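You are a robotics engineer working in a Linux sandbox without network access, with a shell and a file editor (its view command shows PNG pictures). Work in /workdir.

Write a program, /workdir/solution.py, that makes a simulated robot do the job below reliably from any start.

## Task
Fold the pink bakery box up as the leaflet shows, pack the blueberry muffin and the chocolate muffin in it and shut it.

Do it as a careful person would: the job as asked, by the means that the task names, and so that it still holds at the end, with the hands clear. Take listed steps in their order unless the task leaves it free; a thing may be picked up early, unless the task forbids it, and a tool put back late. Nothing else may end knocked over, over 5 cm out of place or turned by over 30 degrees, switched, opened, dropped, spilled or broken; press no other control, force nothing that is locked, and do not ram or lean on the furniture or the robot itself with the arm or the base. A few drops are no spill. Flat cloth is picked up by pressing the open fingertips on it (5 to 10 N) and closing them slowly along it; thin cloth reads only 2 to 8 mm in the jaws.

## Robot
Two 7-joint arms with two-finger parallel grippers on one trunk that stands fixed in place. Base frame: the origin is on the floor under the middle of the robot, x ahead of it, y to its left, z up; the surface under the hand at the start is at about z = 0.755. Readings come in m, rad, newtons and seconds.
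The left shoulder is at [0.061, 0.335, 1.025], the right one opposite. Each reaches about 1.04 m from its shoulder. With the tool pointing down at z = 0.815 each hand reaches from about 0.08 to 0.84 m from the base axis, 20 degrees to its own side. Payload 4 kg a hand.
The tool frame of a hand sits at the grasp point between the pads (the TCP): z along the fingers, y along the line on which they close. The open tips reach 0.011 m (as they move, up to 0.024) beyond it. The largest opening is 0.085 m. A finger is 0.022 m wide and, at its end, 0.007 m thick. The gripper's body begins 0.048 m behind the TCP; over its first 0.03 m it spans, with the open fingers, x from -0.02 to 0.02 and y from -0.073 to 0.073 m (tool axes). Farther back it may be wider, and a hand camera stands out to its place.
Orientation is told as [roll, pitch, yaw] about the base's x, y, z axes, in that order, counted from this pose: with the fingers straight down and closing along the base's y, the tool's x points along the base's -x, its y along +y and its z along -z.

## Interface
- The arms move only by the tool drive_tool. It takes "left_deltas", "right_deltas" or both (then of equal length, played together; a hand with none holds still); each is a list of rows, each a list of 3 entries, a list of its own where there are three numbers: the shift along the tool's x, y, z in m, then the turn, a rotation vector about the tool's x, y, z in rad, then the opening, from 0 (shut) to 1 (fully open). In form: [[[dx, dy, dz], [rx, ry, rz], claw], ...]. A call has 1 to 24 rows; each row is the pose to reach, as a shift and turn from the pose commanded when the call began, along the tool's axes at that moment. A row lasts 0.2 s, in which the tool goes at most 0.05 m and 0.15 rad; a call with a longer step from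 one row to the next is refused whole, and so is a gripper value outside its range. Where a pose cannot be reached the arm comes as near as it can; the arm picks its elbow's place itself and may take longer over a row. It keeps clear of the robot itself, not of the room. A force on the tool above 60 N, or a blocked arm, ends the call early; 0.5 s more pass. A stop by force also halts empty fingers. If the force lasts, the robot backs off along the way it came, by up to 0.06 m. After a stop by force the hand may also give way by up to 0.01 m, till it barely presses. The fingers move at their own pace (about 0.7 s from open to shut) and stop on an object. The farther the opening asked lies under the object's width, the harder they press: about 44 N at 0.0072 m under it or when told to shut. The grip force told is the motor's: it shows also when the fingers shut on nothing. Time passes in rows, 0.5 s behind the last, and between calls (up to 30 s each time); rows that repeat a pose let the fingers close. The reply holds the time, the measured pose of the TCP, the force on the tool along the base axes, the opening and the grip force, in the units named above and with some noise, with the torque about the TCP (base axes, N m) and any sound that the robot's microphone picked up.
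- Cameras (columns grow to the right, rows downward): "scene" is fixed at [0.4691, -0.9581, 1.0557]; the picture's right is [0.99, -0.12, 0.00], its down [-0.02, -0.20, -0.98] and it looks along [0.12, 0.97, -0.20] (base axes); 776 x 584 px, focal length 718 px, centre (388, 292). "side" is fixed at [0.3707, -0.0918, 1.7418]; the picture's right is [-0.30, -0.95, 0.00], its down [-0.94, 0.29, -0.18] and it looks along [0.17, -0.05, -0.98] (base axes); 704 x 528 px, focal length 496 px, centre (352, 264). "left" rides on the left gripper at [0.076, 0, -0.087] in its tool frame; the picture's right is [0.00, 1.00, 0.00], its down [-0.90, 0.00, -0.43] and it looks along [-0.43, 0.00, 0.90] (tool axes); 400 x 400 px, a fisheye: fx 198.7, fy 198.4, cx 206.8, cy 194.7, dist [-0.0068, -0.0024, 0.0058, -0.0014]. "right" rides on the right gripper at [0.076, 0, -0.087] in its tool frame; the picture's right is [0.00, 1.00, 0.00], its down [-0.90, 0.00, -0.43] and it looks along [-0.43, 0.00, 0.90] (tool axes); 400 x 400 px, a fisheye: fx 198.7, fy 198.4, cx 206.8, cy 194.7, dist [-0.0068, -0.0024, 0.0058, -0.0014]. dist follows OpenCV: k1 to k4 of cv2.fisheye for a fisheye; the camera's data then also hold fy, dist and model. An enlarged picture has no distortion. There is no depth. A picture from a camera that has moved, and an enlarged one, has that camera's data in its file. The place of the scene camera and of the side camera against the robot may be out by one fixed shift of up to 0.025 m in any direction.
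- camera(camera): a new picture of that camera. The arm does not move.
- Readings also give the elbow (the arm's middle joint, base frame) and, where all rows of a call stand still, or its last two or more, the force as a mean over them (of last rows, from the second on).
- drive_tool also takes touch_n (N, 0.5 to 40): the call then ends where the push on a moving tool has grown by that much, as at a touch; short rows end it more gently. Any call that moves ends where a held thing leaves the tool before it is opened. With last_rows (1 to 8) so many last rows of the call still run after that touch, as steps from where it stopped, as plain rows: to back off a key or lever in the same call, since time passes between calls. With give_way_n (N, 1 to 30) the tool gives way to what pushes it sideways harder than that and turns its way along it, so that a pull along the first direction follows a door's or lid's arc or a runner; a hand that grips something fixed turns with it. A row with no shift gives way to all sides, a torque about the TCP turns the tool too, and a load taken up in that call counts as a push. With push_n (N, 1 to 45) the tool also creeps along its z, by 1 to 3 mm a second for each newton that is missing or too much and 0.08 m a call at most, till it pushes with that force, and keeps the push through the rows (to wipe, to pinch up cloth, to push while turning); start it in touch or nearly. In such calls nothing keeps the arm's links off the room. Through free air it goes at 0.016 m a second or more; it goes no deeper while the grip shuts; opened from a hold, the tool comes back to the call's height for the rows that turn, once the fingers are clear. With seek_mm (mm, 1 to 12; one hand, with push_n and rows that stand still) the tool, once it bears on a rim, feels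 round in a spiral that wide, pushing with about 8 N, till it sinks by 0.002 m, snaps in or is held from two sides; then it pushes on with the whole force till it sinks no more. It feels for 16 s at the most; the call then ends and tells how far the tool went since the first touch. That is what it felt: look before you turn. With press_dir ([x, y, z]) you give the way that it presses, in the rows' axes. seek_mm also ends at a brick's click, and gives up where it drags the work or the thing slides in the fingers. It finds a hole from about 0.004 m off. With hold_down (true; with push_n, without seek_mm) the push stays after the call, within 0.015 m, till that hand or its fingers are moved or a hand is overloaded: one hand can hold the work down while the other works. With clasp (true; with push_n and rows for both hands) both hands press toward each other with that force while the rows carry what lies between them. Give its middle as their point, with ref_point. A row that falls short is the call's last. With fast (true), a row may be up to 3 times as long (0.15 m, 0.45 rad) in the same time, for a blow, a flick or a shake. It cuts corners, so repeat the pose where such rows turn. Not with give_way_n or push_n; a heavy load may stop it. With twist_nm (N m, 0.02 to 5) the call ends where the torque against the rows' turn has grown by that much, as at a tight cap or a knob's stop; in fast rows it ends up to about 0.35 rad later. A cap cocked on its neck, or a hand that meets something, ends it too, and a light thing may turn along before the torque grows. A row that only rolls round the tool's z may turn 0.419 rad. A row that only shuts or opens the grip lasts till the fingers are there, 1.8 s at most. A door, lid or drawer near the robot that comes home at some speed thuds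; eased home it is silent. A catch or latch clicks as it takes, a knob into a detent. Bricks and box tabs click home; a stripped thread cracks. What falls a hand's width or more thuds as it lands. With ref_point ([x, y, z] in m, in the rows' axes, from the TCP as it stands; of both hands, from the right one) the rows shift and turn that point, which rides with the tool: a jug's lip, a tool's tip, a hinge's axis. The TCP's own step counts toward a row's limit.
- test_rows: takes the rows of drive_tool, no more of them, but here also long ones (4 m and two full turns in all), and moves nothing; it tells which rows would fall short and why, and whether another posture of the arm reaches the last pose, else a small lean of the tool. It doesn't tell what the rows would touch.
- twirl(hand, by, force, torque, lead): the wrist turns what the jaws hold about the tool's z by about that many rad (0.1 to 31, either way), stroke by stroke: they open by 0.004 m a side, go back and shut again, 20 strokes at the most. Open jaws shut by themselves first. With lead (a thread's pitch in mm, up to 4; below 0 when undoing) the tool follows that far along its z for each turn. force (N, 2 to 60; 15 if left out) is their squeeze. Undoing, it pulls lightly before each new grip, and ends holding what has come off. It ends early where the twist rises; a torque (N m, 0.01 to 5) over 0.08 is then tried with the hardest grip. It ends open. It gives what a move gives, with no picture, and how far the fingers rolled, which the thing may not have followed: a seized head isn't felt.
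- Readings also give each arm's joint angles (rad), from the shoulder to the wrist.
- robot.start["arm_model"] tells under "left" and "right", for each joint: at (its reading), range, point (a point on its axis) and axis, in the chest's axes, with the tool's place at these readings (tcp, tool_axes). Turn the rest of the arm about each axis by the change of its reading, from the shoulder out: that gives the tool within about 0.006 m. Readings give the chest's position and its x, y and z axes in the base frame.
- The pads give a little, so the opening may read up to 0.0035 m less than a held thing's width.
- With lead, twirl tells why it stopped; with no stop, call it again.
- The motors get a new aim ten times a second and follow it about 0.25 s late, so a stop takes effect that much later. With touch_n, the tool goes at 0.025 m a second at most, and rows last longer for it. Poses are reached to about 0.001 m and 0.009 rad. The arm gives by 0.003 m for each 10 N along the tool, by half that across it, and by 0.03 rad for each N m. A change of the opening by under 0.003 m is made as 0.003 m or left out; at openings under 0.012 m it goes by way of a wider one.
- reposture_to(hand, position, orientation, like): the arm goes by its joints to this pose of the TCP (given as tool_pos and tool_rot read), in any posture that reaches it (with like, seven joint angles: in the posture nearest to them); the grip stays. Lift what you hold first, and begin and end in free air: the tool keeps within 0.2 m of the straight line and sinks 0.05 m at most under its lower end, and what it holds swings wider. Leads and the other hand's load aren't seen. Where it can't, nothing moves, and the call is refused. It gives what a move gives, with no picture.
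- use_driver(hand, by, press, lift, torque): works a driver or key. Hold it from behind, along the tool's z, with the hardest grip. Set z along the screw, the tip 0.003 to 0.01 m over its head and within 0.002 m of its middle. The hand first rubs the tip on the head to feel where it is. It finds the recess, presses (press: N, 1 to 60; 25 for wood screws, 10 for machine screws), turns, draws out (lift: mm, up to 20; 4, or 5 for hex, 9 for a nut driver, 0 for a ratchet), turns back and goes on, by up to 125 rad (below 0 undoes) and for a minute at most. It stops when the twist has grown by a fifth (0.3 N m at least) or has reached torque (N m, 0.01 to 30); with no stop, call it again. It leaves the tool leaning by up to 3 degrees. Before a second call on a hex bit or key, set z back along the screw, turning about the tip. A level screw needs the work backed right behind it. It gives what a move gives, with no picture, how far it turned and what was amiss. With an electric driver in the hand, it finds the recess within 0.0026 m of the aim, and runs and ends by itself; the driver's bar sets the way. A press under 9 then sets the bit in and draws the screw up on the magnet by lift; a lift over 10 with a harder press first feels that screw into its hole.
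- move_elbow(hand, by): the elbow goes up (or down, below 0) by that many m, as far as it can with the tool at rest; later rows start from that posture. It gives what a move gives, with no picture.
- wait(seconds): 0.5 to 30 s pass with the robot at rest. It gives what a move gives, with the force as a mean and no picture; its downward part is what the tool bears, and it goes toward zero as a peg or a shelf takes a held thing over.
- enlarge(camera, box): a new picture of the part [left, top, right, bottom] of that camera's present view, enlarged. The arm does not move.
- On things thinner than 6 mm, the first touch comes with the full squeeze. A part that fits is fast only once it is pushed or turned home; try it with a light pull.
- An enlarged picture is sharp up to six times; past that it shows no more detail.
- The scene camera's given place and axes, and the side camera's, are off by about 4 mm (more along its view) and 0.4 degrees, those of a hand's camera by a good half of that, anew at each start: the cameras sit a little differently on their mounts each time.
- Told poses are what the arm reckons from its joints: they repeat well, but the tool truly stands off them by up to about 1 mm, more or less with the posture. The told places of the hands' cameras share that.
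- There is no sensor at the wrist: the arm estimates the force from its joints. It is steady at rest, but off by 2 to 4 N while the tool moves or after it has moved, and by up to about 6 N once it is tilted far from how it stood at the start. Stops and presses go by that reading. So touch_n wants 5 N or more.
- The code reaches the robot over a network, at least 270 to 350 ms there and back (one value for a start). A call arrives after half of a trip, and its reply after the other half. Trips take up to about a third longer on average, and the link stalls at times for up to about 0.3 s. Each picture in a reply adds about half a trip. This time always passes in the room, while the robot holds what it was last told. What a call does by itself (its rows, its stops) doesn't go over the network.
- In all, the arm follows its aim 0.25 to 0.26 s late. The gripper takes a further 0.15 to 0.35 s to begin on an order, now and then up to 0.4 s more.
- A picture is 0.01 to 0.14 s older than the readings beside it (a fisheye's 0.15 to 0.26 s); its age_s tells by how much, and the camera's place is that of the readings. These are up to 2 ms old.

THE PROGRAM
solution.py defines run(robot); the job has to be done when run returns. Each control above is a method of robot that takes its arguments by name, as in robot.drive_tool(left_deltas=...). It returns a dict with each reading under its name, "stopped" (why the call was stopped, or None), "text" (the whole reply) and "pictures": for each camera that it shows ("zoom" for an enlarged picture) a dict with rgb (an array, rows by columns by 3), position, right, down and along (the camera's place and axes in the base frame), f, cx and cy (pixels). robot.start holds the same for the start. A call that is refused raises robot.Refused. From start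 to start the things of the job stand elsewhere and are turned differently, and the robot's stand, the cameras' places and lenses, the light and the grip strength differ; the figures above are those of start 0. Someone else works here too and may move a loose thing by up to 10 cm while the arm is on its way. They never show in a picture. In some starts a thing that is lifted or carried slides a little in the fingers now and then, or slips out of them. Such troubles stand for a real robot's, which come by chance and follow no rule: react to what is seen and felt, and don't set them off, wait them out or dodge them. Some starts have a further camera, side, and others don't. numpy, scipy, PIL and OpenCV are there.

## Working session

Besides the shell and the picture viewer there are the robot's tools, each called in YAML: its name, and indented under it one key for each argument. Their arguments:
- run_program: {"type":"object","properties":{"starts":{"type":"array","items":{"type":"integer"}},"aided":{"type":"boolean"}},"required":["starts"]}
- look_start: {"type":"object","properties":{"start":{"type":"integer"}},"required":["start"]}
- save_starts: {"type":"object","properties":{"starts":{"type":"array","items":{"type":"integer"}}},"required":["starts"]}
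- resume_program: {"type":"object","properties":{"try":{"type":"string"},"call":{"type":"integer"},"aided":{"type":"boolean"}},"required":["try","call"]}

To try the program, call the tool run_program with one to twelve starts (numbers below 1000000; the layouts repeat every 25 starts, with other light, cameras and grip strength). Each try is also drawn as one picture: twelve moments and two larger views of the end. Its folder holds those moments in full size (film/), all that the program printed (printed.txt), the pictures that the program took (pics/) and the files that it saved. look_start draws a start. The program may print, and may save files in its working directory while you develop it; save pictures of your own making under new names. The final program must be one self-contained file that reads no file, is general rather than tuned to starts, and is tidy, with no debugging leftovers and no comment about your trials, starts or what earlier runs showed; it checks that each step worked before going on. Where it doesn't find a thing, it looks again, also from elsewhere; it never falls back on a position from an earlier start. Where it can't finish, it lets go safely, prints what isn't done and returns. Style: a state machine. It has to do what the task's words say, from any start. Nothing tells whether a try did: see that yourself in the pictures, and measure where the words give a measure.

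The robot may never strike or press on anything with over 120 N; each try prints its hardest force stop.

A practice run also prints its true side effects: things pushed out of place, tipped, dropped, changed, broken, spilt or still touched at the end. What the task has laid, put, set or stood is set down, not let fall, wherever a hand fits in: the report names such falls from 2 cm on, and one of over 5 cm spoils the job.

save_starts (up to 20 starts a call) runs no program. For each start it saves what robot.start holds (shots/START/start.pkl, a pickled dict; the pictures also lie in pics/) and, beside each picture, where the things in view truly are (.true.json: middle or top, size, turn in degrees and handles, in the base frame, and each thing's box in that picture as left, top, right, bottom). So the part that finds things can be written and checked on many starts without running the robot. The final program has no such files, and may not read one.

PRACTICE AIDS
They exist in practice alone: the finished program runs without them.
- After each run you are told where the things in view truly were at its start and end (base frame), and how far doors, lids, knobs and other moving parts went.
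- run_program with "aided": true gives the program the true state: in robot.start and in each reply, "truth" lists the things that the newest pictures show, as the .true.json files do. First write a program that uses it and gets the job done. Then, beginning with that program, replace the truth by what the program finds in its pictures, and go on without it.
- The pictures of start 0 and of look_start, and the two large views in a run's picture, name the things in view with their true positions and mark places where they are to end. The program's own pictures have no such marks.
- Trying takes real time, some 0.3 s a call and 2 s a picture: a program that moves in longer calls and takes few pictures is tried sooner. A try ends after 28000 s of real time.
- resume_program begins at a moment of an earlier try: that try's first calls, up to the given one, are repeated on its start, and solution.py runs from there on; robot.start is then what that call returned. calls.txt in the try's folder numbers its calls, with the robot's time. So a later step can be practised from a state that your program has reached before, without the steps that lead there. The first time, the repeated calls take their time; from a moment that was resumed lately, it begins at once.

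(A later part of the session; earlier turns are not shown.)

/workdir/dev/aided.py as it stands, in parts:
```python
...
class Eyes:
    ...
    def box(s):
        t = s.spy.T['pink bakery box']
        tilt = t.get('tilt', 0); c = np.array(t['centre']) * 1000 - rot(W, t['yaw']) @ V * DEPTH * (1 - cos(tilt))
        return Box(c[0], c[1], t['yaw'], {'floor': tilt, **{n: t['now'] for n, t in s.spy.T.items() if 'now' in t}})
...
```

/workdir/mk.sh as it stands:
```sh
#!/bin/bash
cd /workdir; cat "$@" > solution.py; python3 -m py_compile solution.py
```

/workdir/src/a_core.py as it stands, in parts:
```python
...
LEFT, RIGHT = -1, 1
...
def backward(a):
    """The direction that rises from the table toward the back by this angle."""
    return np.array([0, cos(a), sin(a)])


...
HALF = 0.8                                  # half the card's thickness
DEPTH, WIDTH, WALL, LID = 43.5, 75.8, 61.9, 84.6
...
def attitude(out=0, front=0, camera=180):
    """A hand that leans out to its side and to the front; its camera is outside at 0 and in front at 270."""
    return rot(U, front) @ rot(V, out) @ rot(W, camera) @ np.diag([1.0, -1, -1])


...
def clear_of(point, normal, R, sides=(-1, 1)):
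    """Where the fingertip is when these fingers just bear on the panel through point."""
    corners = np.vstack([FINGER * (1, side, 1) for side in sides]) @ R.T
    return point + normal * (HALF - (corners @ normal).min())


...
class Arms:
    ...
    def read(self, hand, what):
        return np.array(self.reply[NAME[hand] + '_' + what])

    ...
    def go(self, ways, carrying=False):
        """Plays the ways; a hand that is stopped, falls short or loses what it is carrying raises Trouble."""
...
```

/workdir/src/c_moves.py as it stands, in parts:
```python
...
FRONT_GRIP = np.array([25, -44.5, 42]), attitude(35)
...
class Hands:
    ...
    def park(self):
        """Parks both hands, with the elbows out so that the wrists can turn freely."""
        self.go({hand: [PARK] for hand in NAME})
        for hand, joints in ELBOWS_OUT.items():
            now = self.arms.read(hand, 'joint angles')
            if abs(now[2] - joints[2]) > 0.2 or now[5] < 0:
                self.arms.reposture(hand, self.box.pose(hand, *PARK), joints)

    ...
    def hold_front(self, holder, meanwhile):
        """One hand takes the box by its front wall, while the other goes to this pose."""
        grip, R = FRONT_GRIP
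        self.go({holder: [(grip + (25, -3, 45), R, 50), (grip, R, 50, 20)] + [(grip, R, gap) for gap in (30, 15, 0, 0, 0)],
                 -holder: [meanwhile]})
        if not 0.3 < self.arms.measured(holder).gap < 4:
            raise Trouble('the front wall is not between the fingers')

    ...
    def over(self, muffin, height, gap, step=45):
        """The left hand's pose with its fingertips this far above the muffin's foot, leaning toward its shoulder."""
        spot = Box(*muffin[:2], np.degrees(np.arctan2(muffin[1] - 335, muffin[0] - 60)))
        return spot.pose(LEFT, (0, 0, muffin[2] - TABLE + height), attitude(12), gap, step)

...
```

```bash
cd /workdir; cat src/c_moves.py
```

```text
# ---------------------------------------------------------------- the folds

PARK = (175, -25, 125), attitude(45)
SCOOP = attitude(15, 25, 90)
LID_CREASE = np.array([0, 44.5, 62.7])
ELBOWS_OUT = {LEFT: [-0.35, 1.05, -1.28, 1.95, 0.9, 0.4, 0.35], RIGHT: [-1.35, 1.08, -1.22, 1.7, 0.25, 1.15, 1.7]}
FRONT_GRIP = np.array([25, -44.5, 42]), attitude(35)


def under_front_edge(edge):
    """The fingertip that carries the front wall's free edge on its side."""
    tip = edge - 11 * SCOOP[:, 0] + 16 * SCOOP[:, 2]
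    return (35, tip[1], tip[2]), SCOOP, 0, 14


def rolling(outer, inner, lean, depth):
    """One finger on the inner wall and one behind the outer wall, which stand at these angles."""
    R, foot = attitude(lean, 8, 270), np.array([WIDTH, -4, HALF])
    spread, behind = -R[:, 1], outward(outer - 90)
    point = foot + WALL * outward(outer) + 4.9 * outward(outer + inner / 2) + depth * outward(outer + inner)
    normal = outward(outer + inner - 90)
    first = point + normal * (HALF - (FINGER * (0, 1, 1) @ R.T @ normal).min())
    gap = 57 if inner < 90 else min(70, (HALF + (foot - first) @ behind) / (spread @ behind))
    return first + spread * gap / 2, R, gap, 15


def straddling(crease, out, angle, R):
    """The near finger on a flap of the upright lid, folded by this angle, and the far one behind the lid."""
    point = crease + 34 * (out * cos(angle) - V * sin(angle))
    first = clear_of(point, V * cos(angle) + out * sin(angle), R, [-np.sign(R[1, 1])])
    gap = np.interp(angle, (90, 120), (70, 35)) if angle < 120 else crease[1] + HALF - first[1]
    return first + V * gap / 2, R, gap, 14


def pinching(lid, tuck, depth, lean):
    """The near finger on the tuck at this depth and the far one on the lid, their ridge between the two."""
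    ridge, spread, normal = LID_CREASE + LID * backward(90 + lid), backward(lean), backward(lid)
    near = ridge + depth * backward(90 + lid + tuck) + HALF * backward(lid + tuck)
    gap = (HALF + (ridge - near) @ normal) / (spread @ normal)
    return near + spread * gap / 2 + 3.4 * W, attitude(18, lean), gap, 7


def pressing(lid, lean, gap):
    """The far finger on the middle of the lid and the near one clear of it."""
    far = LID_CREASE + 47 * backward(90 + lid) + HALF * backward(lid)
    return far - backward(lean) * gap / 2 + 3.4 * W, attitude(18, lean), gap, 5


class Hands:
    """The two hands' moves on the box. Each fold begins and ends with both hands parked beside the box."""

    def __init__(self, arms):
        self.arms, self.box, self.taken_from = arms, None, None

    def go(self, ways, carrying=False):
        self.arms.go({hand: [self.box.pose(hand, *pose) for pose in way] for hand, way in ways.items()}, carrying)

    def park(self):
        """Parks both hands, with the elbows out so that the wrists can turn freely."""
        self.go({hand: [PARK] for hand in NAME})
        for hand, joints in ELBOWS_OUT.items():
            now = self.arms.read(hand, 'joint angles')
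            if abs(now[2] - joints[2]) > 0.2 or now[5] < 0:
                self.arms.reposture(hand, self.box.pose(hand, *PARK), joints)

    def stay(self, seconds):
        self.arms.call('wait', seconds=seconds)

    def retreat(self):
        """Puts back a muffin that is still held, lets go of the card and draws both hands out."""
        arms = self.arms
        if self.taken_from is not None:
            held = arms.aim[LEFT]
            if arms.read(LEFT, 'grasp_force') > 1.5 and held.p[2] > self.over(self.taken_from, 24, held.gap).p[2]:
                arms.go({LEFT: [held._replace(p=np.r_[held.p[:2], TABLE + 110]), self.over(self.taken_from, 90, held.gap),
                                self.over(self.taken_from, 18, held.gap, 15)]})
            arms.grip(LEFT, 60)
        self.taken_from = None
        for hand in NAME:
            if arms.aim[hand].gap == 0 and arms.measured(hand).gap > 1:
                arms.grip(hand, 22)
        arms.go({hand: pose._replace(p=pose.p - pose.R[:, 2] * np.clip(TABLE + 150 - pose.p[2], 0, 90), step=15)
                 for hand, pose in arms.aim.items()})
        self.park()

    def pull_free(self, end, shift):
        """Holds the board down at this end and drags the blank out from under it by this shift."""
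        start, goal, R = self.box, Box(self.box.x + shift[0], self.box.y + shift[1], self.box.yaw), attitude(8)

        def on_board(w, step=45):
            return end.pose(LEFT, (0, 0, w), attitude(), 70, step)

        def on_floor(box, w, step=45):
            return box.pose(RIGHT, (40, 5, w), R, 50, step)
        self.arms.go({LEFT: [on_board(110), on_board(20, 25), on_board(10, 5)],
                      RIGHT: [on_floor(start, 110), on_floor(start, 10, 25), on_floor(start, -1, 5), on_floor(goal, -1, 8),
                              on_floor(goal, 10, 5)]})
        self.arms.go({LEFT: [on_board(20, 5), on_board(130)], RIGHT: [on_floor(goal, 20), on_floor(goal, 130)]})
        self.box = goal
        self.survey()

    def survey(self):
        """Takes both hands high up on either side of the flat blank."""
        spot = Box(self.box.x - 30, self.box.y, -90)
        self.arms.go({hand: spot.pose(hand, (230, 0, 200), attitude(35)) for hand in NAME})

    def slide(self, goal):
        """Cages the flat blank at two opposite inside corners and slides it to the goal."""
        start, diagonal = self.box, 1 if self.box.yaw > goal.yaw - 3 else -1

        def corners(box, spare, w, step):
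            return [box.pose(hand, (123.7 + spare, -hand * diagonal * (51.5 + spare), w), attitude(), 0, step)
                    for hand in NAME]
        a, b = np.array([start.x, start.y, start.yaw]), np.array([goal.x, goal.y, goal.yaw + 5 * diagonal])
        path = [Box(*a + (b - a) * (f, min(1, 1.5 * f), f)) for f in np.linspace(0, 1, 7)[1:]] + [goal]
        way = [corners(start, 9, 80, 45), corners(start, 9, 8, 30), corners(start, 9, -1.5, 5), corners(start, 2, -1.5, 5)]
        way += [corners(box, 2, -1.5, 9) for box in path]
        way += [corners(goal, 1, -1.5, 3), corners(goal, 6, 3, 5), corners(goal, 6, 80, 45)]
        self.arms.go(dict(zip(NAME, map(list, zip(*way)))))
        self.box = goal
        self.park()

    def lift_lid(self):
        """Breaks the back crease by tilting the floor up from the table's edge, so that the lid rises."""
        R = attitude(25)
        press = clear_of(np.array([30, 68, HALF]), W, R)

        def tilt(floor, front):
            return under_front_edge(DEPTH * V + 2 * DEPTH * backward(180 - floor) + WALL * backward(180 - floor - front))
        self.go({RIGHT: [(press + 25 * W, R), (press + 5 * W, R, 0, 15), (press - 7 * W, R, 0, 6)],
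                 LEFT: [((35, -140, 60), SCOOP)]})
        self.go({LEFT: [((35, -135, -18), SCOOP)] + [tilt(*angles) for angles in (
            (0, -5), (0, 5), (0, 15), (2, 25), (6, 33), (14, 38), (25, 40), (36, 42), (48, 44))]})
        self.stay(3)
        self.go({LEFT: [tilt(30, 35), tilt(15, 25), ((35, -140, 60), SCOOP), ((90, -130, 120), SCOOP)]})
        self.go({RIGHT: [(press + 10 * W, R, 0, 6), ((120, 55, 120), R)]})
        self.park()

    def fold_back(self):
        """Gets under the raised lid, stands the back wall up and folds it far over, so that it stays up."""
        hold = attitude(25, 50, 270)
        press = clear_of(np.array([45, -22, HALF]), W, hold)

        def behind_lid(back, lid, along, off, u, camera):
            tip = DEPTH * V + WALL * backward(back) + along * backward(back + lid) + off * backward(back + lid - 90)
            return tip + u * U, attitude(45, 0, camera), 0, 15

        def on_wall(back, lean=45):
            R = attitude(lean, 0, 90)
            return clear_of((40, DEPTH, HALF) + 50 * backward(back), backward(back - 90), R), R, 0, 12
        under, nearer = attitude(45, 0, 0), attitude(42, 12, 0)
        self.go({LEFT: [(press + (10, -20, 80), hold), (press + 10 * W, hold, 0, 25), (press - 10 * W, hold, 0, 6)],
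                 RIGHT: [((175, 110, 120), under), ((145, 205, 80), nearer)]})
        self.go({RIGHT: [((110, 205, 40), nearer), ((95, 205, 14), attitude(45, 6, 0)), ((50, 202, 14), under, 0, 15)]
                 + [behind_lid(*pose) for pose in (
                     (22, 5, 102, 24, 48, 10), (35, 12, 102, 24, 48, 30), (48, 20, 102, 20, 48, 55),
                     (60, 28, 102, 14, 48, 80), (72, 35, 102, 12, 48, 90), (80, 28, 50, 13, 44, 90),
                     (86, 20, 15, 13, 40, 90))]
                 + [on_wall(90), on_wall(105), on_wall(120), on_wall(135, 42), on_wall(150, 38)]})
        self.stay(5)
        self.go({RIGHT: [on_wall(a) for a in (130, 110, 90, 75)] + [((175, 100, 100), attitude(45, 0, 90))]})
        self.go({LEFT: [(press + 5 * W, hold, 0, 6), (press + (10, -20, 80), hold)],
                 RIGHT: [((180, 100, 110), attitude(45, 0, 90))]})
        self.park()

    def fold_front(self):
        """Takes the front wall up from the table's edge and folds it far over, so that it stays up."""
        hold = attitude(50, 0, 90)
        press = clear_of(np.array([58, 27, HALF]), W, hold)

        def on_wall(a):
            if a < 105:
                return under_front_edge(-DEPTH * V + WALL * backward(180 - a))
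            return clear_of((35, -DEPTH, HALF) + 47 * backward(180 - a), backward(270 - a), SCOOP), SCOOP, 0, 14
        self.go({RIGHT: [((170, -5, 100), hold), (press + (20, -8, 20), hold), (press + 5 * W, hold, 0, 15),
                         (press - 9 * W, hold, 0, 6)],
                 LEFT: [((35, -140, 60), SCOOP)]})
        self.go({LEFT: [((35, -135, -18), SCOOP)] + [on_wall(a) for a in (*range(-5, 150, 10), 156)]})
        self.stay(6)
        self.go({LEFT: [on_wall(a) for a in (135, 115, 95, 75)] + [((55, -100, 105), SCOOP)]})
        self.go({RIGHT: [(press + 5 * W, hold, 0, 6), (press + (80, -25, 100), hold)]})
        self.park()

    def fold_ears(self, hand, ends):
        """Folds the ears at these ends (1 back, -1 front) far in, while the other hand holds the floor down."""
        R, hold = attitude(55, 0, 90), attitude(12, 0, 270)
        press = clear_of(np.array([0, -14, HALF]), W, hold)

        def on_ear(end, a):
            point = np.array([73.5 + 28 * cos(a), end * (DEPTH - 28 * sin(a)), 12])
            return clear_of(point, np.array([sin(a), end * cos(a), 0]), R), R, 0, 12
        self.go({-hand: [(press + (20, 0, 100), hold), (press + 12 * W, hold, 0, 25), (press - 10 * W, hold, 0, 6)],
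                 hand: [((155, -20, 100), R), ((150, 0, 28), R)]})
        for end in ends:
            self.go({hand: [((150, 80 * end, 20), R), ((102, 80 * end, 12), R)]
                     + [on_ear(end, a) for a in (*range(-15, 156, 15), 159)]})
            self.stay(6)
            self.go({hand: [on_ear(end, a) for a in (135, 115, 95, 75)] + [((150, 10 * end, 24), R)]})
        self.go({-hand: [(press + 10 * W, hold, 0, 6), (press + (20, 0, 100), hold)],
                 hand: [((155, 0, 30), R), ((155, -20, 100), R)]})
        self.park()

    def hold_front(self, holder, meanwhile):
        """One hand takes the box by its front wall, while the other goes to this pose."""
        grip, R = FRONT_GRIP
        self.go({holder: [(grip + (25, -3, 45), R, 50), (grip, R, 50, 20)] + [(grip, R, gap) for gap in (30, 15, 0, 0, 0)],
                 -holder: [meanwhile]})
        if not 0.3 < self.arms.measured(holder).gap < 4:
            raise Trouble('the front wall is not between the fingers')

    def fold_side(self, hand):
        """Tilts the box to get under a side wall, stands that up and rolls its inner wall over the ears."""
        R, holder, (grip, hold) = attitude(45), -hand, FRONT_GRIP
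        tilt, pivot = rot(V, 12), WIDTH * U

        def on_wall(a):
            return clear_of((WIDTH, -8, 0) + 50 * outward(a), outward(a - 90), R), R, 0, 12
        self.hold_front(holder, ((228, -8, 60), R))
        self.go({holder: [(grip + 4 * W, hold, 0, 3)]})
        self.go({holder: [(pivot + tilt @ (grip + 8 * W - pivot), tilt @ hold, 0, 10)], hand: [((225, -8, 16), R)]})
        self.go({hand: [((178, -8, 16), R, 0, 20)]})
        self.go({holder: [(grip, hold, 0, 5)]})
        self.go({hand: [on_wall(a) for a in (45, 60, 75, 91)]})
        self.stay(4)
        way = [rolling(*pose) for pose in (
            (50, 0, 45, 35), (62, 30, 45, 38), (72, 50, 45, 40), (82, 70, 42, 42), (90, 90, 36, 42),
            (90, 110, 28, 42), (90, 125, 16, 44), (90, 138, 5, 46), (90, 146, -3, 46))]
        low = way[-1][0][2]
        for gap, lean, rise in ((26, -2, 0.5), (21, -1, 1), (16, 0, 1.5), (11, 0, 2), (6, 0, 2.5), (0, 0, 2.5)):
            way += [((76.6 - max(gap, 6) / 2, -4, low + rise), attitude(lean, 8, 270), gap, 15)] * 2
        self.go({hand: [on_wall(70), on_wall(50), ((190, -4, 70), attitude(45, 4, 225), 50)] + way + way[-2:]})
        self.arms.grip(hand, 20)
        self.seat(hand)

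    def seat(self, hand):
        """Wipes the inner wall's tab into its slot, presses on the wall's top to click it home, and lets go."""
        astride, R, (grip, hold) = attitude(0, 8, 270), attitude(8, 5, 270), FRONT_GRIP
        self.go({hand: [((73.4, -2, 15), astride, 20, 15), ((83.5, -2, 15), astride, 20, 4), ((83.5, -2, 6), astride, 20, 3),
                        ((73.4, -2, 6), astride, 20, 5), ((73.4, -8, 76), astride, 20, 20)]
                 + [((71.5, -6, 76), R, 0)] * 3 + [((71.5, -6, 68), R, 0, 8)] + [((71.5, -6, 60), R, 0, 3)] * 2
                 + [((71.5, -6, 70), R, 0, 5), ((82, -10, 110), R), ((150, -20, 125), attitude(25, 4, 250))]})
        self.arms.grip(-hand, 40)
        self.go({-hand: [(grip + (30, 0, 50), hold, 40, 25)]})
        self.park()

    def latch(self, hand):
        """Seats a side wall that is rolled but has not clicked."""
        astride = attitude(0, 8, 270)
        self.hold_front(-hand, ((150, -20, 125), attitude(25, 4, 250), 28))
        self.go({hand: [((75, -12, 100), astride, 28), ((73.4, -8, 76), astride, 28), ((73.4, -6, 45), astride, 28, 15)]})
        self.seat(hand)

    def hold_side(self):
        """The left hand takes the box by its left wall."""
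        R = attitude(0, 22, 270)
        self.go({LEFT: [((76, -42, 105), R, 30), ((73.4, -30, 78), R, 30), ((73.4, -18, 48), R, 30, 15),
                        ((73.4, -18, 48), R, 15)]})
        if not 4 < self.arms.grip(LEFT, 0) < 10:
            raise Trouble('the side wall is not between the fingers')

    def free_side(self):
        self.arms.grip(LEFT, 25)
        self.go({LEFT: [((73.4, -42, 105), attitude(0, 22, 270), 25)]})

    def lean_back(self):
        """Leans the back wall out, which makes room for a hand in the box."""
        R = attitude(25, 0, 270)

        def on_wall(a):
            return clear_of((35, DEPTH, HALF) + 52 * backward(a), backward(a + 90), R), R, 0, 8
        self.hold_side()
        self.go({RIGHT: [((55, 5, 100), R), ((38, 10, 55), R, 0, 25)] + [on_wall(a) for a in (85, 70, 60, 60, 60)]
                 + [((45, 20, 70), R), ((70, 0, 115), R)]})
        self.free_side()
        self.park()

    def over(self, muffin, height, gap, step=45):
        """The left hand's pose with its fingertips this far above the muffin's foot, leaning toward its shoulder."""
        spot = Box(*muffin[:2], np.degrees(np.arctan2(muffin[1] - 335, muffin[0] - 60)))
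        return spot.pose(LEFT, (0, 0, muffin[2] - TABLE + height), attitude(12), gap, step)

    def hover(self, muffin):
        self.arms.go({LEFT: self.over(muffin, 100, 75)})

    def squeeze(self):
        """Closes the left hand step by step until it holds a muffin with about 4 N, which leaves no dent."""
        gap, force = 55, 0
        while force < 2.8:
            gap -= 3.1 if force < 0.4 else max(3.1, (4.2 - force) / 0.9)
            if gap < 38:
                raise Trouble('the muffin is not between the fingers')
            self.arms.grip(LEFT, gap)
            force = self.arms.read(LEFT, 'grasp_force')
        return gap

    def pack(self, muffin, place):
        """Takes the muffin gently by its rim, carries it low and sets it down in the box at this u."""
        R, self.taken_from = attitude(12), muffin
        self.arms.go({LEFT: [self.over(muffin, 60, 75), self.over(muffin, 18, 75, 25)]})
        gap = self.squeeze()
        self.arms.go({LEFT: self.over(muffin, 34, gap, 10)}, carrying=True)
        self.go({LEFT: [((165, 0, 46), R, gap, 25), ((135, 0, 96), R, gap, 20), ((-place, 8, 96), R, gap, 20),
                        ((-place, 13, 70), R, gap, 15), ((-place, 14, 20), R, gap, 10)]}, carrying=True)
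        self.taken_from = None
        self.go({LEFT: [((-place, 15, 20), R, 56)] * 4 + [((-place, 15, 60), R, 56, 10), ((-place, 0, 125), R, 56)]})
        self.park()

    def fold_tuck(self):
        """Creases the tuck only a little: its spring against the front wall is what keeps the lid shut."""
        R, crease = attitude(32), np.array([5, 47.5, 147.2])
        way = [straddling(crease, W, a, R) for a in (0, 15, 30, 45, 60, 75, 90, 105, 112)]
        self.go({LEFT: [((150, -25, 170), attitude(45), 70), ((150, 110, 200), attitude(45), 70), ((30, 110, 200), R, 70), ((5, 110, 182), R, 70)] + way + way[-1:] * 3})
        self.stay(2)
        self.go({LEFT: way[7:2:-1] + [(way[3][0] + (25, 0, 35), R, 70), ((150, 60, 200), attitude(45), 70)]})

    def fold_wing(self, hand):
        R, crease = attitude(75), np.array([67.6, 47.5, 110])
        way = [straddling(crease, U, a, R) for a in (*range(0, 151, 15), 163)]
        self.go({hand: [((155, 40, 160), R, 70), ((150, 115, 120), R, 70), ((100, 115, 110), R, 70)] + way + way[-1:] * 3})
        self.stay(5)
        self.go({hand: way[10:5:-1] + [((155, 45, 120), R, 70)]})

    def fold_far_flaps(self):
        """The right hand clamps the lid upright by its wing's root; the left folds the tuck and the other wing."""
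        folds = self.box.folds

        def clamp(u, back, lid, gap, step=45):
            tip = (u, DEPTH, HALF) + WALL * backward(back) + 21 * backward(back + lid)
            return tip, attitude(85, back + lid - 90), gap, step
        back, lid = folds['back'], folds['lid']
        self.hold_side()
        self.go({RIGHT: [clamp(170, back, lid, 60), clamp(130, back, lid, 60), clamp(56, back, lid, 60, 20)]
                 + [clamp(56, back, lid, gap) for gap in (40, 20, 0, 0, 0)]})
        if not 0.3 < self.arms.measured(RIGHT).gap < 4:
            raise Trouble('the lid is not between the fingers')
        self.go({RIGHT: [clamp(56, (back + 86) / 2, lid / 2, 0, 5), clamp(56, 86, 4, 0, 5)]})
        self.free_side()
        if folds['tuck'] < 45:
            self.fold_tuck()
        else:
            self.go({LEFT: [PARK]})
        if folds['left wing'] < 85:
            self.fold_wing(LEFT)
        self.arms.grip(RIGHT, 50)
        self.go({RIGHT: [clamp(160, 86, 4, 50)]})
        self.park()

    def fold_near_wing(self):
        self.hold_side()
        self.fold_wing(RIGHT)
        self.free_side()
        self.park()

    def backing(self, end, spare, step=45):
        """The right hand's finger beside the back wall (end 1) or the front wall (end -1)."""
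        R = attitude(55, 12 if end < 0 else -8, 90)
        return clear_of(np.array([50, end * (DEPTH + spare), 42]), end * V, R), R, 0, step

    def beside(self, end):
        tip, R, _, _ = self.backing(end, 14)
        return tip + (65, 0, 20), R

    def shut(self):
        """Steers the tuck in behind the front wall and presses the lid home, the right hand backing the box."""
        tuck = self.box.folds['tuck'] - 6
        tip, R, gap, _ = pinching(0, tuck, 33, 0)
        self.go({RIGHT: [self.beside(1), self.backing(1, 14, 25), self.backing(1, 0.5, 6)],
                 LEFT: [((130, -5, 200), attitude(30), gap), (tip + 40 * W, attitude(24), gap), (tip + 10 * W, R, gap, 20)]})
        self.go({LEFT: [pinching(0, a, 33, 0) for a in np.linspace(tuck, 113, 7)] + [pinching(*pose) for pose in (
            (10, 113, 33, 2), (20, 113, 32, 5), (30, 113, 31, 8), (40, 113, 29, 10), (48, 113, 28, 12),
            (54, 113, 27, 12), (60, 111, 25, 12), (65, 108, 22, 12), (70, 105, 19, 12), (75, 102, 16, 12))]})
        self.go({RIGHT: [self.backing(1, 8, 6), self.beside(1), self.beside(-1), self.backing(-1, 14, 25),
                         self.backing(-1, 0, 6)]})
        self.go({LEFT: [pressing(75, 9, 46), pressing(76, 5, 54), pressing(78, 2, 64)]
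                 + [pressing(a, 2, 70) for a in (80, 84, 88, 92, 96)]})
        self.square_up()

    def press_home(self):
        """Presses a lid that is nearly shut and squares the front wall."""
        tip, R, gap, _ = pressing(80, 2, 70)
        self.go({LEFT: [(tip + (30, 0, 50), R, gap), (tip, R, gap, 20), pressing(96, 2, 70)],
                 RIGHT: [self.beside(-1), self.backing(-1, 16, 25)]})
        self.square_up()

    def square_up(self):
        self.go({RIGHT: [self.backing(-1, -3, 4)]})
        self.stay(3)
        tip, R, gap, _ = pressing(80, 2, 70)
        self.go({LEFT: [(tip, R, gap, 6), (tip + (30, 0, 60), R, gap)],
                 RIGHT: [self.backing(-1, 10, 6), self.beside(-1)]})
        self.park()
```

```bash
cd /workdir; cat src/d_job.py; cat dev/aided.py; cat dev/x3.py; cat dev/v0.py dev/v1.py
```

```text
# ---------------------------------------------------------------- the job

MUFFINS = 'blueberry muffin', 'chocolate muffin'
SURVEY = {LEFT: ((540, 120, 1010), [-0.14, 0.85, -1.28, 1.22, 0.8, 1.6, 2.17]),
          RIGHT: ((540, -300, 1010), [-0.59, 0.8, -1.36, 1.38, 0.78, 1.55, 2.45])}
ENDS = {-1: ' front ear', 1: ' back ear'}
BOARD = 110, 55                             # half the length and width of the board that the muffins stand on


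def board_under(muffins):
    """The board, whose u runs along the row of muffins toward the robot's right."""
    a, b = sorted(muffins.values(), key=lambda muffin: -muffin[1])
    return Box(*(a + b)[:2] / 2, np.degrees(np.arctan2(b[1] - a[1], b[0] - a[0])))


def clearance(box, board):
    """How far the flat blank lies from the board; below 0 where the board lies on it."""
    beyond = np.abs(board.local(box.point(RIM))[:, :2]) - BOARD
    return (np.linalg.norm(np.maximum(beyond, 0), axis=1) + np.minimum(beyond.max(1), 0)).min()


class Job:
    """A state machine: after each state it looks, and goes on with the first part of the job that is not done."""

    def __init__(self, robot):
        self.arms = Arms(robot)
        self.hands, self.eyes = Hands(self.arms), Eyes(self.arms)
        self.goal, self.muffins, self.latched, self.attempts = None, {}, set(), Counter()

    def run(self):
        state = ('survey',)
        while state:
            self.attempts[state] += 1
            if self.attempts[state] > 3:
                break
            name, *arguments = state
            try:
                expected = getattr(self, name)(*arguments)
            except Trouble as trouble:
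                print(name + ':', trouble)
                expected = self.hands.retreat()
            self.hands.box = self.eyes.track(self.hands.box, expected or {}, state)
            self.muffins = self.eyes.muffins(self.hands.box)
            state = self.next_state()
        print('not done:' if state else 'done', state)

    def unpacked(self):
        return [name for name in MUFFINS if np.any(np.abs(self.hands.box.local(self.muffins[name])[:2]) > (WIDTH, DEPTH))]

    def next_state(self):
        box = self.hands.box
        folds = box.folds
        rolled = {hand: folds[NAME[hand] + ' outer'] > 80 and folds[NAME[hand] + ' top'] + folds[NAME[hand] + ' inner'] > 165
                  for hand in NAME}
        if not any(rolled.values()):
            if folds['back'] < 10 and not self.attempts['place',] and clearance(box, board_under(self.muffins)) < 0:
                return 'pull_free',
            if folds['back'] < 10 and (abs(box.x - self.goal.x) > 8 or abs(box.y - self.goal.y) > 20 or abs(box.yaw - self.goal.yaw) > 5):
                return 'place',
            if folds['back'] < 10:
                return 'lift_lid',
            if folds['back'] < 65:
                return 'fold_back',
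            if folds['front'] < 65:
                return 'fold_front',
        for hand in (LEFT, RIGHT):
            if not rolled[hand] and any(folds[NAME[hand] + ear] < 75 for ear in ENDS.values()):
                return 'fold_ears', hand
        for hand in (RIGHT, LEFT):
            if not rolled[hand]:
                return 'fold_side', hand
            if hand not in self.latched:
                return 'latch', hand
        waiting = self.unpacked()
        if waiting and folds['back'] + folds['lid'] / 2 > 70:
            return 'lean_back',
        if waiting:
            return 'pack', min(waiting, key=lambda name: np.linalg.norm(box.local(self.muffins[name])))
        if folds['lid'] < 60:
            if folds['tuck'] < 45 or folds['left wing'] < 85:
                return 'fold_far_flaps',
            if folds['right wing'] < 85:
                return 'fold_near_wing',
            return 'shut',
        if folds['lid'] < 87 or folds['front'] < 85:
            return 'press_home',

    def survey(self):
        for hand, (place, joints) in SURVEY.items():
            self.arms.reposture(hand, Pose(np.array(place, float), attitude(), OPEN), joints)
        self.hands.box, (edge, slope) = self.eyes.find_blank()
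        self.muffins = self.eyes.muffins(self.hands.box)
        y = min(-190, min(muffin[1] for muffin in self.muffins.values()) - 330)
        y = max(y, 300 - np.sqrt(715 ** 2 - (edge + 20) ** 2))
        self.goal = Box(edge + slope * y + 78, y, -90 - np.degrees(slope))
        self.hands.survey()

    def pull_free(self):
        box, board = self.hands.box, board_under(self.muffins)
        away, distance = unit(box.c - board.c)[:2], 20
        while clearance(Box(*box.c[:2] + distance * away, box.yaw), board) < 20:
            distance += 5
        end = max((board.point((u, 0, 0)) for u in (-88, 88)), key=lambda point: np.linalg.norm(point - box.c))
        self.hands.pull_free(Box(*end[:2], board.yaw), distance * away)

    def place(self):
        self.hands.slide(self.goal)

    def lift_lid(self):
        self.hands.lift_lid()
        return {'floor': 31, 'back': 31}

    def fold_back(self):
        self.hands.fold_back()
        return {'floor': 0, 'back': 81}

    def fold_front(self):
        self.hands.fold_front()
        return {'front': 86, 'left front ear': -11, 'right front ear': -11}

    def fold_ears(self, hand):
        ends = [end for end, ear in ENDS.items() if self.hands.box.folds[NAME[hand] + ear] < 75]
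        self.hands.fold_ears(hand, ends)
        return {NAME[hand] + ENDS[end]: 92 for end in ends}

    def fold_side(self, hand):
        return self.listen(self.hands.fold_side, hand)

    def latch(self, hand):
        return self.listen(self.hands.latch, hand)

    def listen(self, move, hand):
        """Plays a move that ends with a side wall's tab clicking home."""
        clicks = self.arms.clicks
        move(hand)
        if self.arms.clicks > clicks:
            self.latched.add(hand)
        return {'front': 90, **{NAME[hand] + part: 90 for part in (' outer', ' top', ' inner', *ENDS.values())}}

    def lean_back(self):
        self.hands.lean_back()
        return {'back': 64, 'lid': 5}

    def pack(self, name):
        self.hands.hover(self.muffins[name])
        self.muffins = self.eyes.muffins(self.hands.box, 'hover')
        self.hands.pack(self.muffins[name], 29 if len(self.unpacked()) == 2 else -29)
        return {name: 1}

    def fold_far_flaps(self):
        self.hands.fold_far_flaps()
        return {'back': 86, 'lid': 4, 'tuck': 65, 'left wing': 96}

    def fold_near_wing(self):
        self.hands.fold_near_wing()
        return {'right wing': 96}

    def shut(self):
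        self.hands.shut()
        return {'back': 90, 'lid': 91, 'tuck': 88, 'front': 88}

    def press_home(self):
        self.hands.press_home()
        return {'lid': 91, 'front': 88}


def run(robot):
    Job(robot).run()

import pickle, sys, time
np.set_printoptions(precision=1, suppress=True, linewidth=200)
RESUME = None
import builtins
def print(*a):
    builtins.print(*a, file=open('log.txt', 'a'))
    if RESUME or 'done' in str(a[0]): builtins.print(*a)
def short(n):
    return n.replace('pink bakery box ', '').replace('wall top', 'top').replace(' wall', '').replace('lid wing', 'wing').replace('tuck flap', 'tuck')
def ab(n): return ''.join(w[0] for w in n.split()) if ' ' in n else n[:3]
class Spy:
    def __init__(s, robot):
        s.r = robot; s.start = robot.start; s.n = 0; s.T = {}; s.fresh = {}; s.Refused = robot.Refused; s.note(robot.start)
    def note(s, r):
        for t in r.get('truth') or []: s.T[short(t['name'])] = s.fresh[short(t['name'])] = t
    def __getattr__(s, name):
        def f(**k):
            r = getattr(s.r, name)(**k); s.n += 1; s.note(r)
            if 'left_joint angles' in r and name == 'drive_tool': open('joints.txt', 'a').write(f"{s.n} {r['left_joint angles']} {r['right_joint angles']} {r['left_elbow']} {r['right_elbow']} {r['left_contact_force']} {r['right_contact_force']}\n")
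            if name == 'reposture_to' and s.n > 3: print('   reposture', s.n, k['hand'], r[k['hand'] + '_joint angles'])
            if r.get('stopped'): print('STOP', s.n, r['stopped'][:200])
            ex = [l[:200] for l in r['text'].split('\n') if l and not re.match(r'(left|right)_(tool_|contact|ft_|mean|width|grasp|joint|elbow)|chest|time_s', l) and 'joints allow' not in l]
            if ex and name not in ('camera', 'enlarge'): print('  TXT', s.n, ex)
            return r
        return f
class Eyes:
    def __init__(s, arms): s.arms = arms; s.spy = arms.robot; s.k = 0
    def shoot(s, tag, box=None, expected=None, hands=NAME, zoom=False):
        s.spy.fresh = {}; d = dict(tag=tag, expected=expected, prior=box and (box.x, box.y, box.yaw, dict(box.folds)), pics={}, zoom={}, poses={})
        for h in hands:
            d['pics'][h] = p = s.arms.call('camera', camera=NAME[h])['pictures'][NAME[h]]; d['poses'][h] = tuple(s.arms.measured(h))
            if box and zoom and box.folds['left outer'] > 45:
                R, sh = stacked_frames(box); px = View(p, h, s.arms.measured(h)).project(np.einsum('nij,nj->ni', R[RIM_PANEL], RIM) + sh[RIM_PANEL])
                c = (px.min(0) + px.max(0)) / 2; r = np.ptp(px, axis=0).max() / 2 + 12
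                d['zoom'][h] = s.arms.call('enlarge', camera=NAME[h], box=[int(x) for x in np.clip([*c - r, *c + r], 0, 400)])['pictures']['zoom']
        if len(hands) > 1:
            c = 'side' if 'side' in s.cams else 'scene'; s.arms.call('camera', camera=c)
        d['T'] = dict(s.spy.T); d['fresh'] = list(s.spy.fresh); d['all'] = {h: tuple(s.arms.measured(h)) for h in NAME}
        pickle.dump(d, open('look_%03d.pkl' % s.spy.n, 'wb'))
    def box(s):
        t = s.spy.T['pink bakery box']
        tilt = t.get('tilt', 0); c = np.array(t['centre']) * 1000 - rot(W, t['yaw']) @ V * DEPTH * (1 - cos(tilt))
        return Box(c[0], c[1], t['yaw'], {'floor': tilt, **{n: t['now'] for n, t in s.spy.T.items() if 'now' in t}})
    def find_blank(s):
        s.cams = list(s.spy.start['pictures']); s.shoot('A'); b = s.box()
        d = pickle.load(open('look_%03d.pkl' % s.spy.n, 'rb'))
        return b, find_table_edge([View(d['pics'][h], h, Pose(*d['poses'][h])) for h in NAME], b)
    def track(s, box, expected, state):
        prior = Box(box.x, box.y, box.yaw, {**box.folds, **{k: v for k, v in expected.items() if k in PANELS}})
        s.shoot(state, prior, expected); b = s.box()
        print(f"[{s.spy.n}] t={s.arms.reply['time_s']:.0f}", *state, np.array([b.x, b.y, b.yaw]), box.local(b.c)[:2], ' '.join(f'{ab(n)}={a:.0f}' for n, a in b.folds.items() if abs(a - box.folds[n]) > 1.5))
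        return b
    def muffins(s, box, tag=None):
        if tag: s.shoot(tag, hands=[LEFT])
        m = {n: np.array(s.spy.T[n]['centre']) * 1000 - [0, 0, 20] for n in MUFFINS}
        new = {n: (*np.round(box.local(p) if p[1] < box.y + 100 else p), s.spy.T[n].get('tilt')) for n, p in m.items() if np.linalg.norm(p - getattr(s, 'm', {}).get(n, 0)) > 3}
        if new: print('   ', {n[:4]: [int(x) for x in v] for n, v in new.items()})
        s.m = m; return m
class DevJob(Job):
    def next_state(s):
        st = Job.next_state(s); b = s.hands.box
        pickle.dump(dict(aim={h: tuple(p) for h, p in s.arms.aim.items()}, box=(b.x, b.y, b.yaw, b.folds), goal=(s.goal.x, s.goal.y, s.goal.yaw), muffins=s.muffins, T=s.arms.robot.T, cams=s.eyes.cams, latched=s.latched), open('ck_%d.pkl' % s.arms.robot.n, 'wb'))
        return st
    def survey(s):
        if not RESUME: return Job.survey(s)
        d = pickle.load(open('/workdir/runs/%s/ck_%d.pkl' % RESUME, 'rb'))
        s.arms.aim = {h: Pose(*p) for h, p in d['aim'].items()}; s.hands.box = Box(*d['box']); s.goal = Box(*d['goal']); s.muffins = d['muffins']
        s.arms.robot.T = d['T']; s.eyes.cams = d['cams']; s.latched = d.get('latched', set()); s.arms.robot.n = RESUME[1]
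def run(robot):
    j = DevJob(Spy(robot))
    try: j.run()
    except Trouble as t:
        print('TROUBLE', j.arms.robot.n, t); j.eyes.track(j.hands.box, {}, ('trouble',))
def resumed(robot, ck):
    global RESUME
    RESUME = ck; j = DevJob(Spy(robot)); j.survey()
    def report(tag='', names=None, cam=None):
        s = j.arms.robot; s.fresh = {}; j.arms.call('camera', camera=cam or ('side' if 'side' in j.eyes.cams else 'scene')); b = j.eyes.box()
        print(f'[{s.n}]', tag, j.hands.box.local(b.c)[:2], b.yaw, ' '.join(f"{ab(n)}={t['now']:.0f}" for n, t in sorted(s.fresh.items()) if 'now' in t and (not names or ab(n) in names.split())),
              'F', *[j.arms.read(h, 'contact_force') for h in NAME], 'gap', *[round(j.arms.measured(h).gap, 1) for h in NAME])
    return j, report
def run(robot):
    j, report = resumed(robot, ('048_start48', 68)); H = j.hands; A = j.arms; N = 'bac lid fro lbe rbe'
    R = attitude(25, 0, 270)
    def on_wall(a):
        return clear_of((35, DEPTH, HALF) + 52 * backward(a), backward(a + 90), R), R, 0, 8
    def rep(t):
        report(t, N); A.call('camera', camera='right'); b = j.eyes.box(); print('      ', b.folds['back'], b.folds['lid'])
    rep('start')
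    H.hold_front(LEFT, ((55, 5, 100), R))
    H.go({RIGHT: [((38, 15, 55), R, 0, 25), on_wall(85)]})
    for a, t in ((60, 2), (50, 2), (50, 5), (40, 3), (30, 3)):
        H.go({RIGHT: [on_wall(x) for x in np.linspace(75, a, 4)]}); H.stay(t); rep(('held', a, t))
        H.go({RIGHT: [on_wall((a + 85) / 2), on_wall(85)]}); rep('free'); H.stay(8); rep('later')
    H.stay(30); rep('later')
import pickle,json,glob,sys,time
for f in ('a_core','b_eyes'): exec(open(f'/workdir/src/{f}.py').read())
np.set_printoptions(precision=1,suppress=True,linewidth=200)
class R0:
    def __init__(s,d): s.start=d
def truth(s):
    T={}
    for f in sorted(glob.glob(f'/workdir/shots/{s}/pics/*.true.json')):
        for t in json.load(open(f))['things']: T[t['name']]=t
    return T
def overlay(box,view,rgb,k=2):
    im=cv2.resize(rgb[...,::-1],None,fx=k,fy=k,interpolation=cv2.INTER_CUBIC);im[cv2.resize(view.free,None,fx=k,fy=k)<.5]//=2
    e=Edges(box,view)
    for p,o,s in zip(e.place(stacked_frames(box)),e.outline,e.seam): cv2.circle(im,tuple(np.int32(np.round((p*k+(k-1)/2)*16))),12,(0,255,0) if o else (0,0,255) if s else (255,128,0),-1,shift=4)
    return im
if __name__=='__main__':
  T=[]
  for s in range(40):
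    d=pickle.load(open(f'/workdir/shots/{s}/start.pkl','rb'));A=Arms(R0(d));t0=time.time()
    views=[View(d['pictures'][NAME[h]],h,A.aim[h]) for h in NAME];t=truth(s)['pink bakery box']
    b=find_blank(views);b0=b;b,=refine([b],[views]);e=find_table_edge(views,b)
    print(s,np.array([b0.x,b0.y,b0.yaw])-[1000*t['centre'][0],1000*t['centre'][1],t['yaw']],np.array([b.x,b.y,b.yaw])-[1000*t['centre'][0],1000*t['centre'][1],t['yaw']],round(agreement(b,views),2),e and (round(e[0]),round(np.degrees(e[1]),1)),round(time.time()-t0,1))
    if s in (0,7,2):
        im=overlay(b,views[1],d['pictures']['right']['rgb'])
        for y in range(-500,200,20): cv2.circle(im,tuple(np.int32(2*views[1].project(np.array([e[0]+e[1]*y,y,TABLE]))+1)),1,(0,255,255),-1)
        T.append(im[100:650,200:750])
  cv2.imwrite('/workdir/pics/m.png',np.hstack(T))
exec(open('/workdir/dev/v0.py').read().split("\nif __name__")[0])
def looks(run): return [(int(f[-7:-4]),pickle.load(open(f,'rb'))) for f in sorted(glob.glob(f'/workdir/runs/{run}/look_*.pkl'))]
def true_box(T):
    t=T['pink bakery box']; b=Box(t['centre'][0]*1000,t['centre'][1]*1000,t['yaw'],{n:x['now'] for n,x in T.items() if 'now' in x}); return b
if __name__=='__main__':
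    L=looks(sys.argv[1]); ims=[]
    for n,d in L:
        for h in d['pics']:
            im=np.ascontiguousarray(d['pics'][h]['rgb'][:300,50:350,::-1]); cv2.putText(im,f'{n} {d["tag"][0]}',(3,15),0,.5,(255,255,255),1); ims.append(im)
    while len(ims)%6: ims.append(ims[0]*0)
    cv2.imwrite('/workdir/pics/m.png',np.vstack([np.hstack(ims[i:i+6]) for i in range(0,len(ims),6)]))
```

```bash
cd /workdir; cp -r src src_bak_049; python3 - <<'E'
import re
p='src/c_moves.py'; s=open(p).read()
a=s.index('    def lean_back(self):'); b=s.index('    def over(self, muffin')
s=s[:a]+s[b:]
new='''    def free_front(self, holder):
        grip, R = FRONT_GRIP
        self.arms.grip(holder, 40)
        self.go({holder: [(grip + (30, 0, 50), R, 40, 25)]})

    def lean_back(self):
        """Leans the back wall out before the side walls can lock it, which leaves room for a hand in the box."""
        R = attitude(25, 0, 270)

        def on_wall(a):
            return clear_of((35, DEPTH, HALF) + 52 * backward(a), backward(a + 90), R), R, 0, 8
        self.hold_front(LEFT, ((55, 5, 100), R))
        self.go({RIGHT: [((38, 15, 55), R, 0, 25)] + [on_wall(a) for a in (85, 70, 55, 55, 55, 55, 75)]
                 + [((45, 20, 70), R), ((70, 0, 115), R)]})
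        self.free_front(LEFT)
        self.park()

    def fold_side(self, hand):'''
s=s.replace('    def fold_side(self, hand):',new)
s=s.replace('''        astride, R, (grip, hold) = attitude(0, 8, 270), attitude(8, 5, 270), FRONT_GRIP
''','''        astride, R = attitude(0, 8, 270), attitude(8, 5, 270)
''')
s=s.replace('''        self.arms.grip(-hand, 40)
        self.go({-hand: [(grip + (30, 0, 50), hold, 40, 25)]})
''','''        self.free_front(-hand)
''')
open(p,'w').write(s)
p='src/d_job.py'; s=open(p).read()
s=s.replace('''        for hand in (RIGHT, LEFT):
            if not rolled[hand]:
''','''        if not any(rolled.values()) and folds['back'] > 70 and self.attempts['lean_back',] < 2:
            return 'lean_back',
        for hand in (RIGHT, LEFT):
            if not rolled[hand]:
''')
s=s.replace('''        if waiting and folds['back'] + folds['lid'] / 2 > 70:
            return 'lean_back',
''','')
s=s.replace('''            if folds['back'] < 65:
''','''            if folds['back'] < 52:
''')
s=s.replace("return {'back': 64, 'lid': 5}","return {'back': 63}")
open(p,'w').write(s)
E
./mk.sh src/a_core.py src/b_eyes.py src/c_moves.py src/d_job.py dev/aided.py; cat runs/048_start47/log.txt | cut -c1-220
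```

```text
    {'blue': [478, 162, 767, 0], 'choc': [577, 152, 767, 0]}
[9] t=10 survey [ 506. -135.  -91.] [0. 0.] 
[15] t=24 place [ 416. -190.  -88.] [0.  7.9] 
   reposture 22 left [-0.45, 0.918, -1.243, 2.166, 0.873, 0.211, 0.298]
[25] t=56 lift_lid [ 415.8 -189.2  -88. ] [-0.8 -0.2] flo=31 bac=31
[36] t=94 fold_back [ 416. -189.  -87.] [-0.2  0.2] flo=0 bac=84 lid=2 lbe=-7 rbe=-7
   reposture 43 left [-0.44, 0.881, -1.211, 2.196, 0.923, 0.152, 0.22]
[46] t=123 fold_front [ 419. -188.  -89.] [-0.8  3. ] fro=88 lfe=-13 rfe=-13
[58] t=163 fold_ears -1 [ 419. -188.  -89.] [0. 0.] fro=79 bac=78 lfe=91 lbe=90
[70] t=204 fold_ears 1 [ 419. -188.  -89.] [0. 0.] fro=81 bac=75 rfe=90 rbe=90
  TXT 81 ['heard: click']
[88] t=252 fold_side 1 [ 417. -188.  -89.] [-0. -2.] fro=90 ro=90 rt=88 ri=91
  TXT 99 ['heard: click']
[106] t=300 fold_side -1 [ 416. -187.  -89.] [-1. -1.] lfe=89 lo=90 lt=89 li=90
[116] t=323 lean_back [ 416. -187.  -89.] [0. 0.] bac=61
[131] t=352 pack blueberry muffin [ 416. -187.  -89.] [0. 0.] 
    {'blue': [28, 14, 2, 0]}
STOP 136 stopped in row 4 (left hand): the held thing left the tool; the commanded pose is now the measured one
  TXT 136 ['stopped in row 4 (left hand): the held thing left the tool; the commanded pose is now the measured one']
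[146] t=380 pack chocolate muffin [ 416. -187.  -89.] [0. 0.] 
    {'choc': [-28, 15, 2, 0]}
[165] t=435 fold_far_flaps [ 420. -187.  -89.] [0.1 4. ] bac=90 tuc=63 lw=96
    {'blue': [28, 15, 2, 0], 'choc': [-29, 16, 2, 0]}
[176] t=465 fold_near_wing [ 420. -187.  -89.] [0. 0.] rw=97
[187] t=493 shut [ 421. -188.  -87.] [1. 1.] lid=92 tuc=88
done None
```

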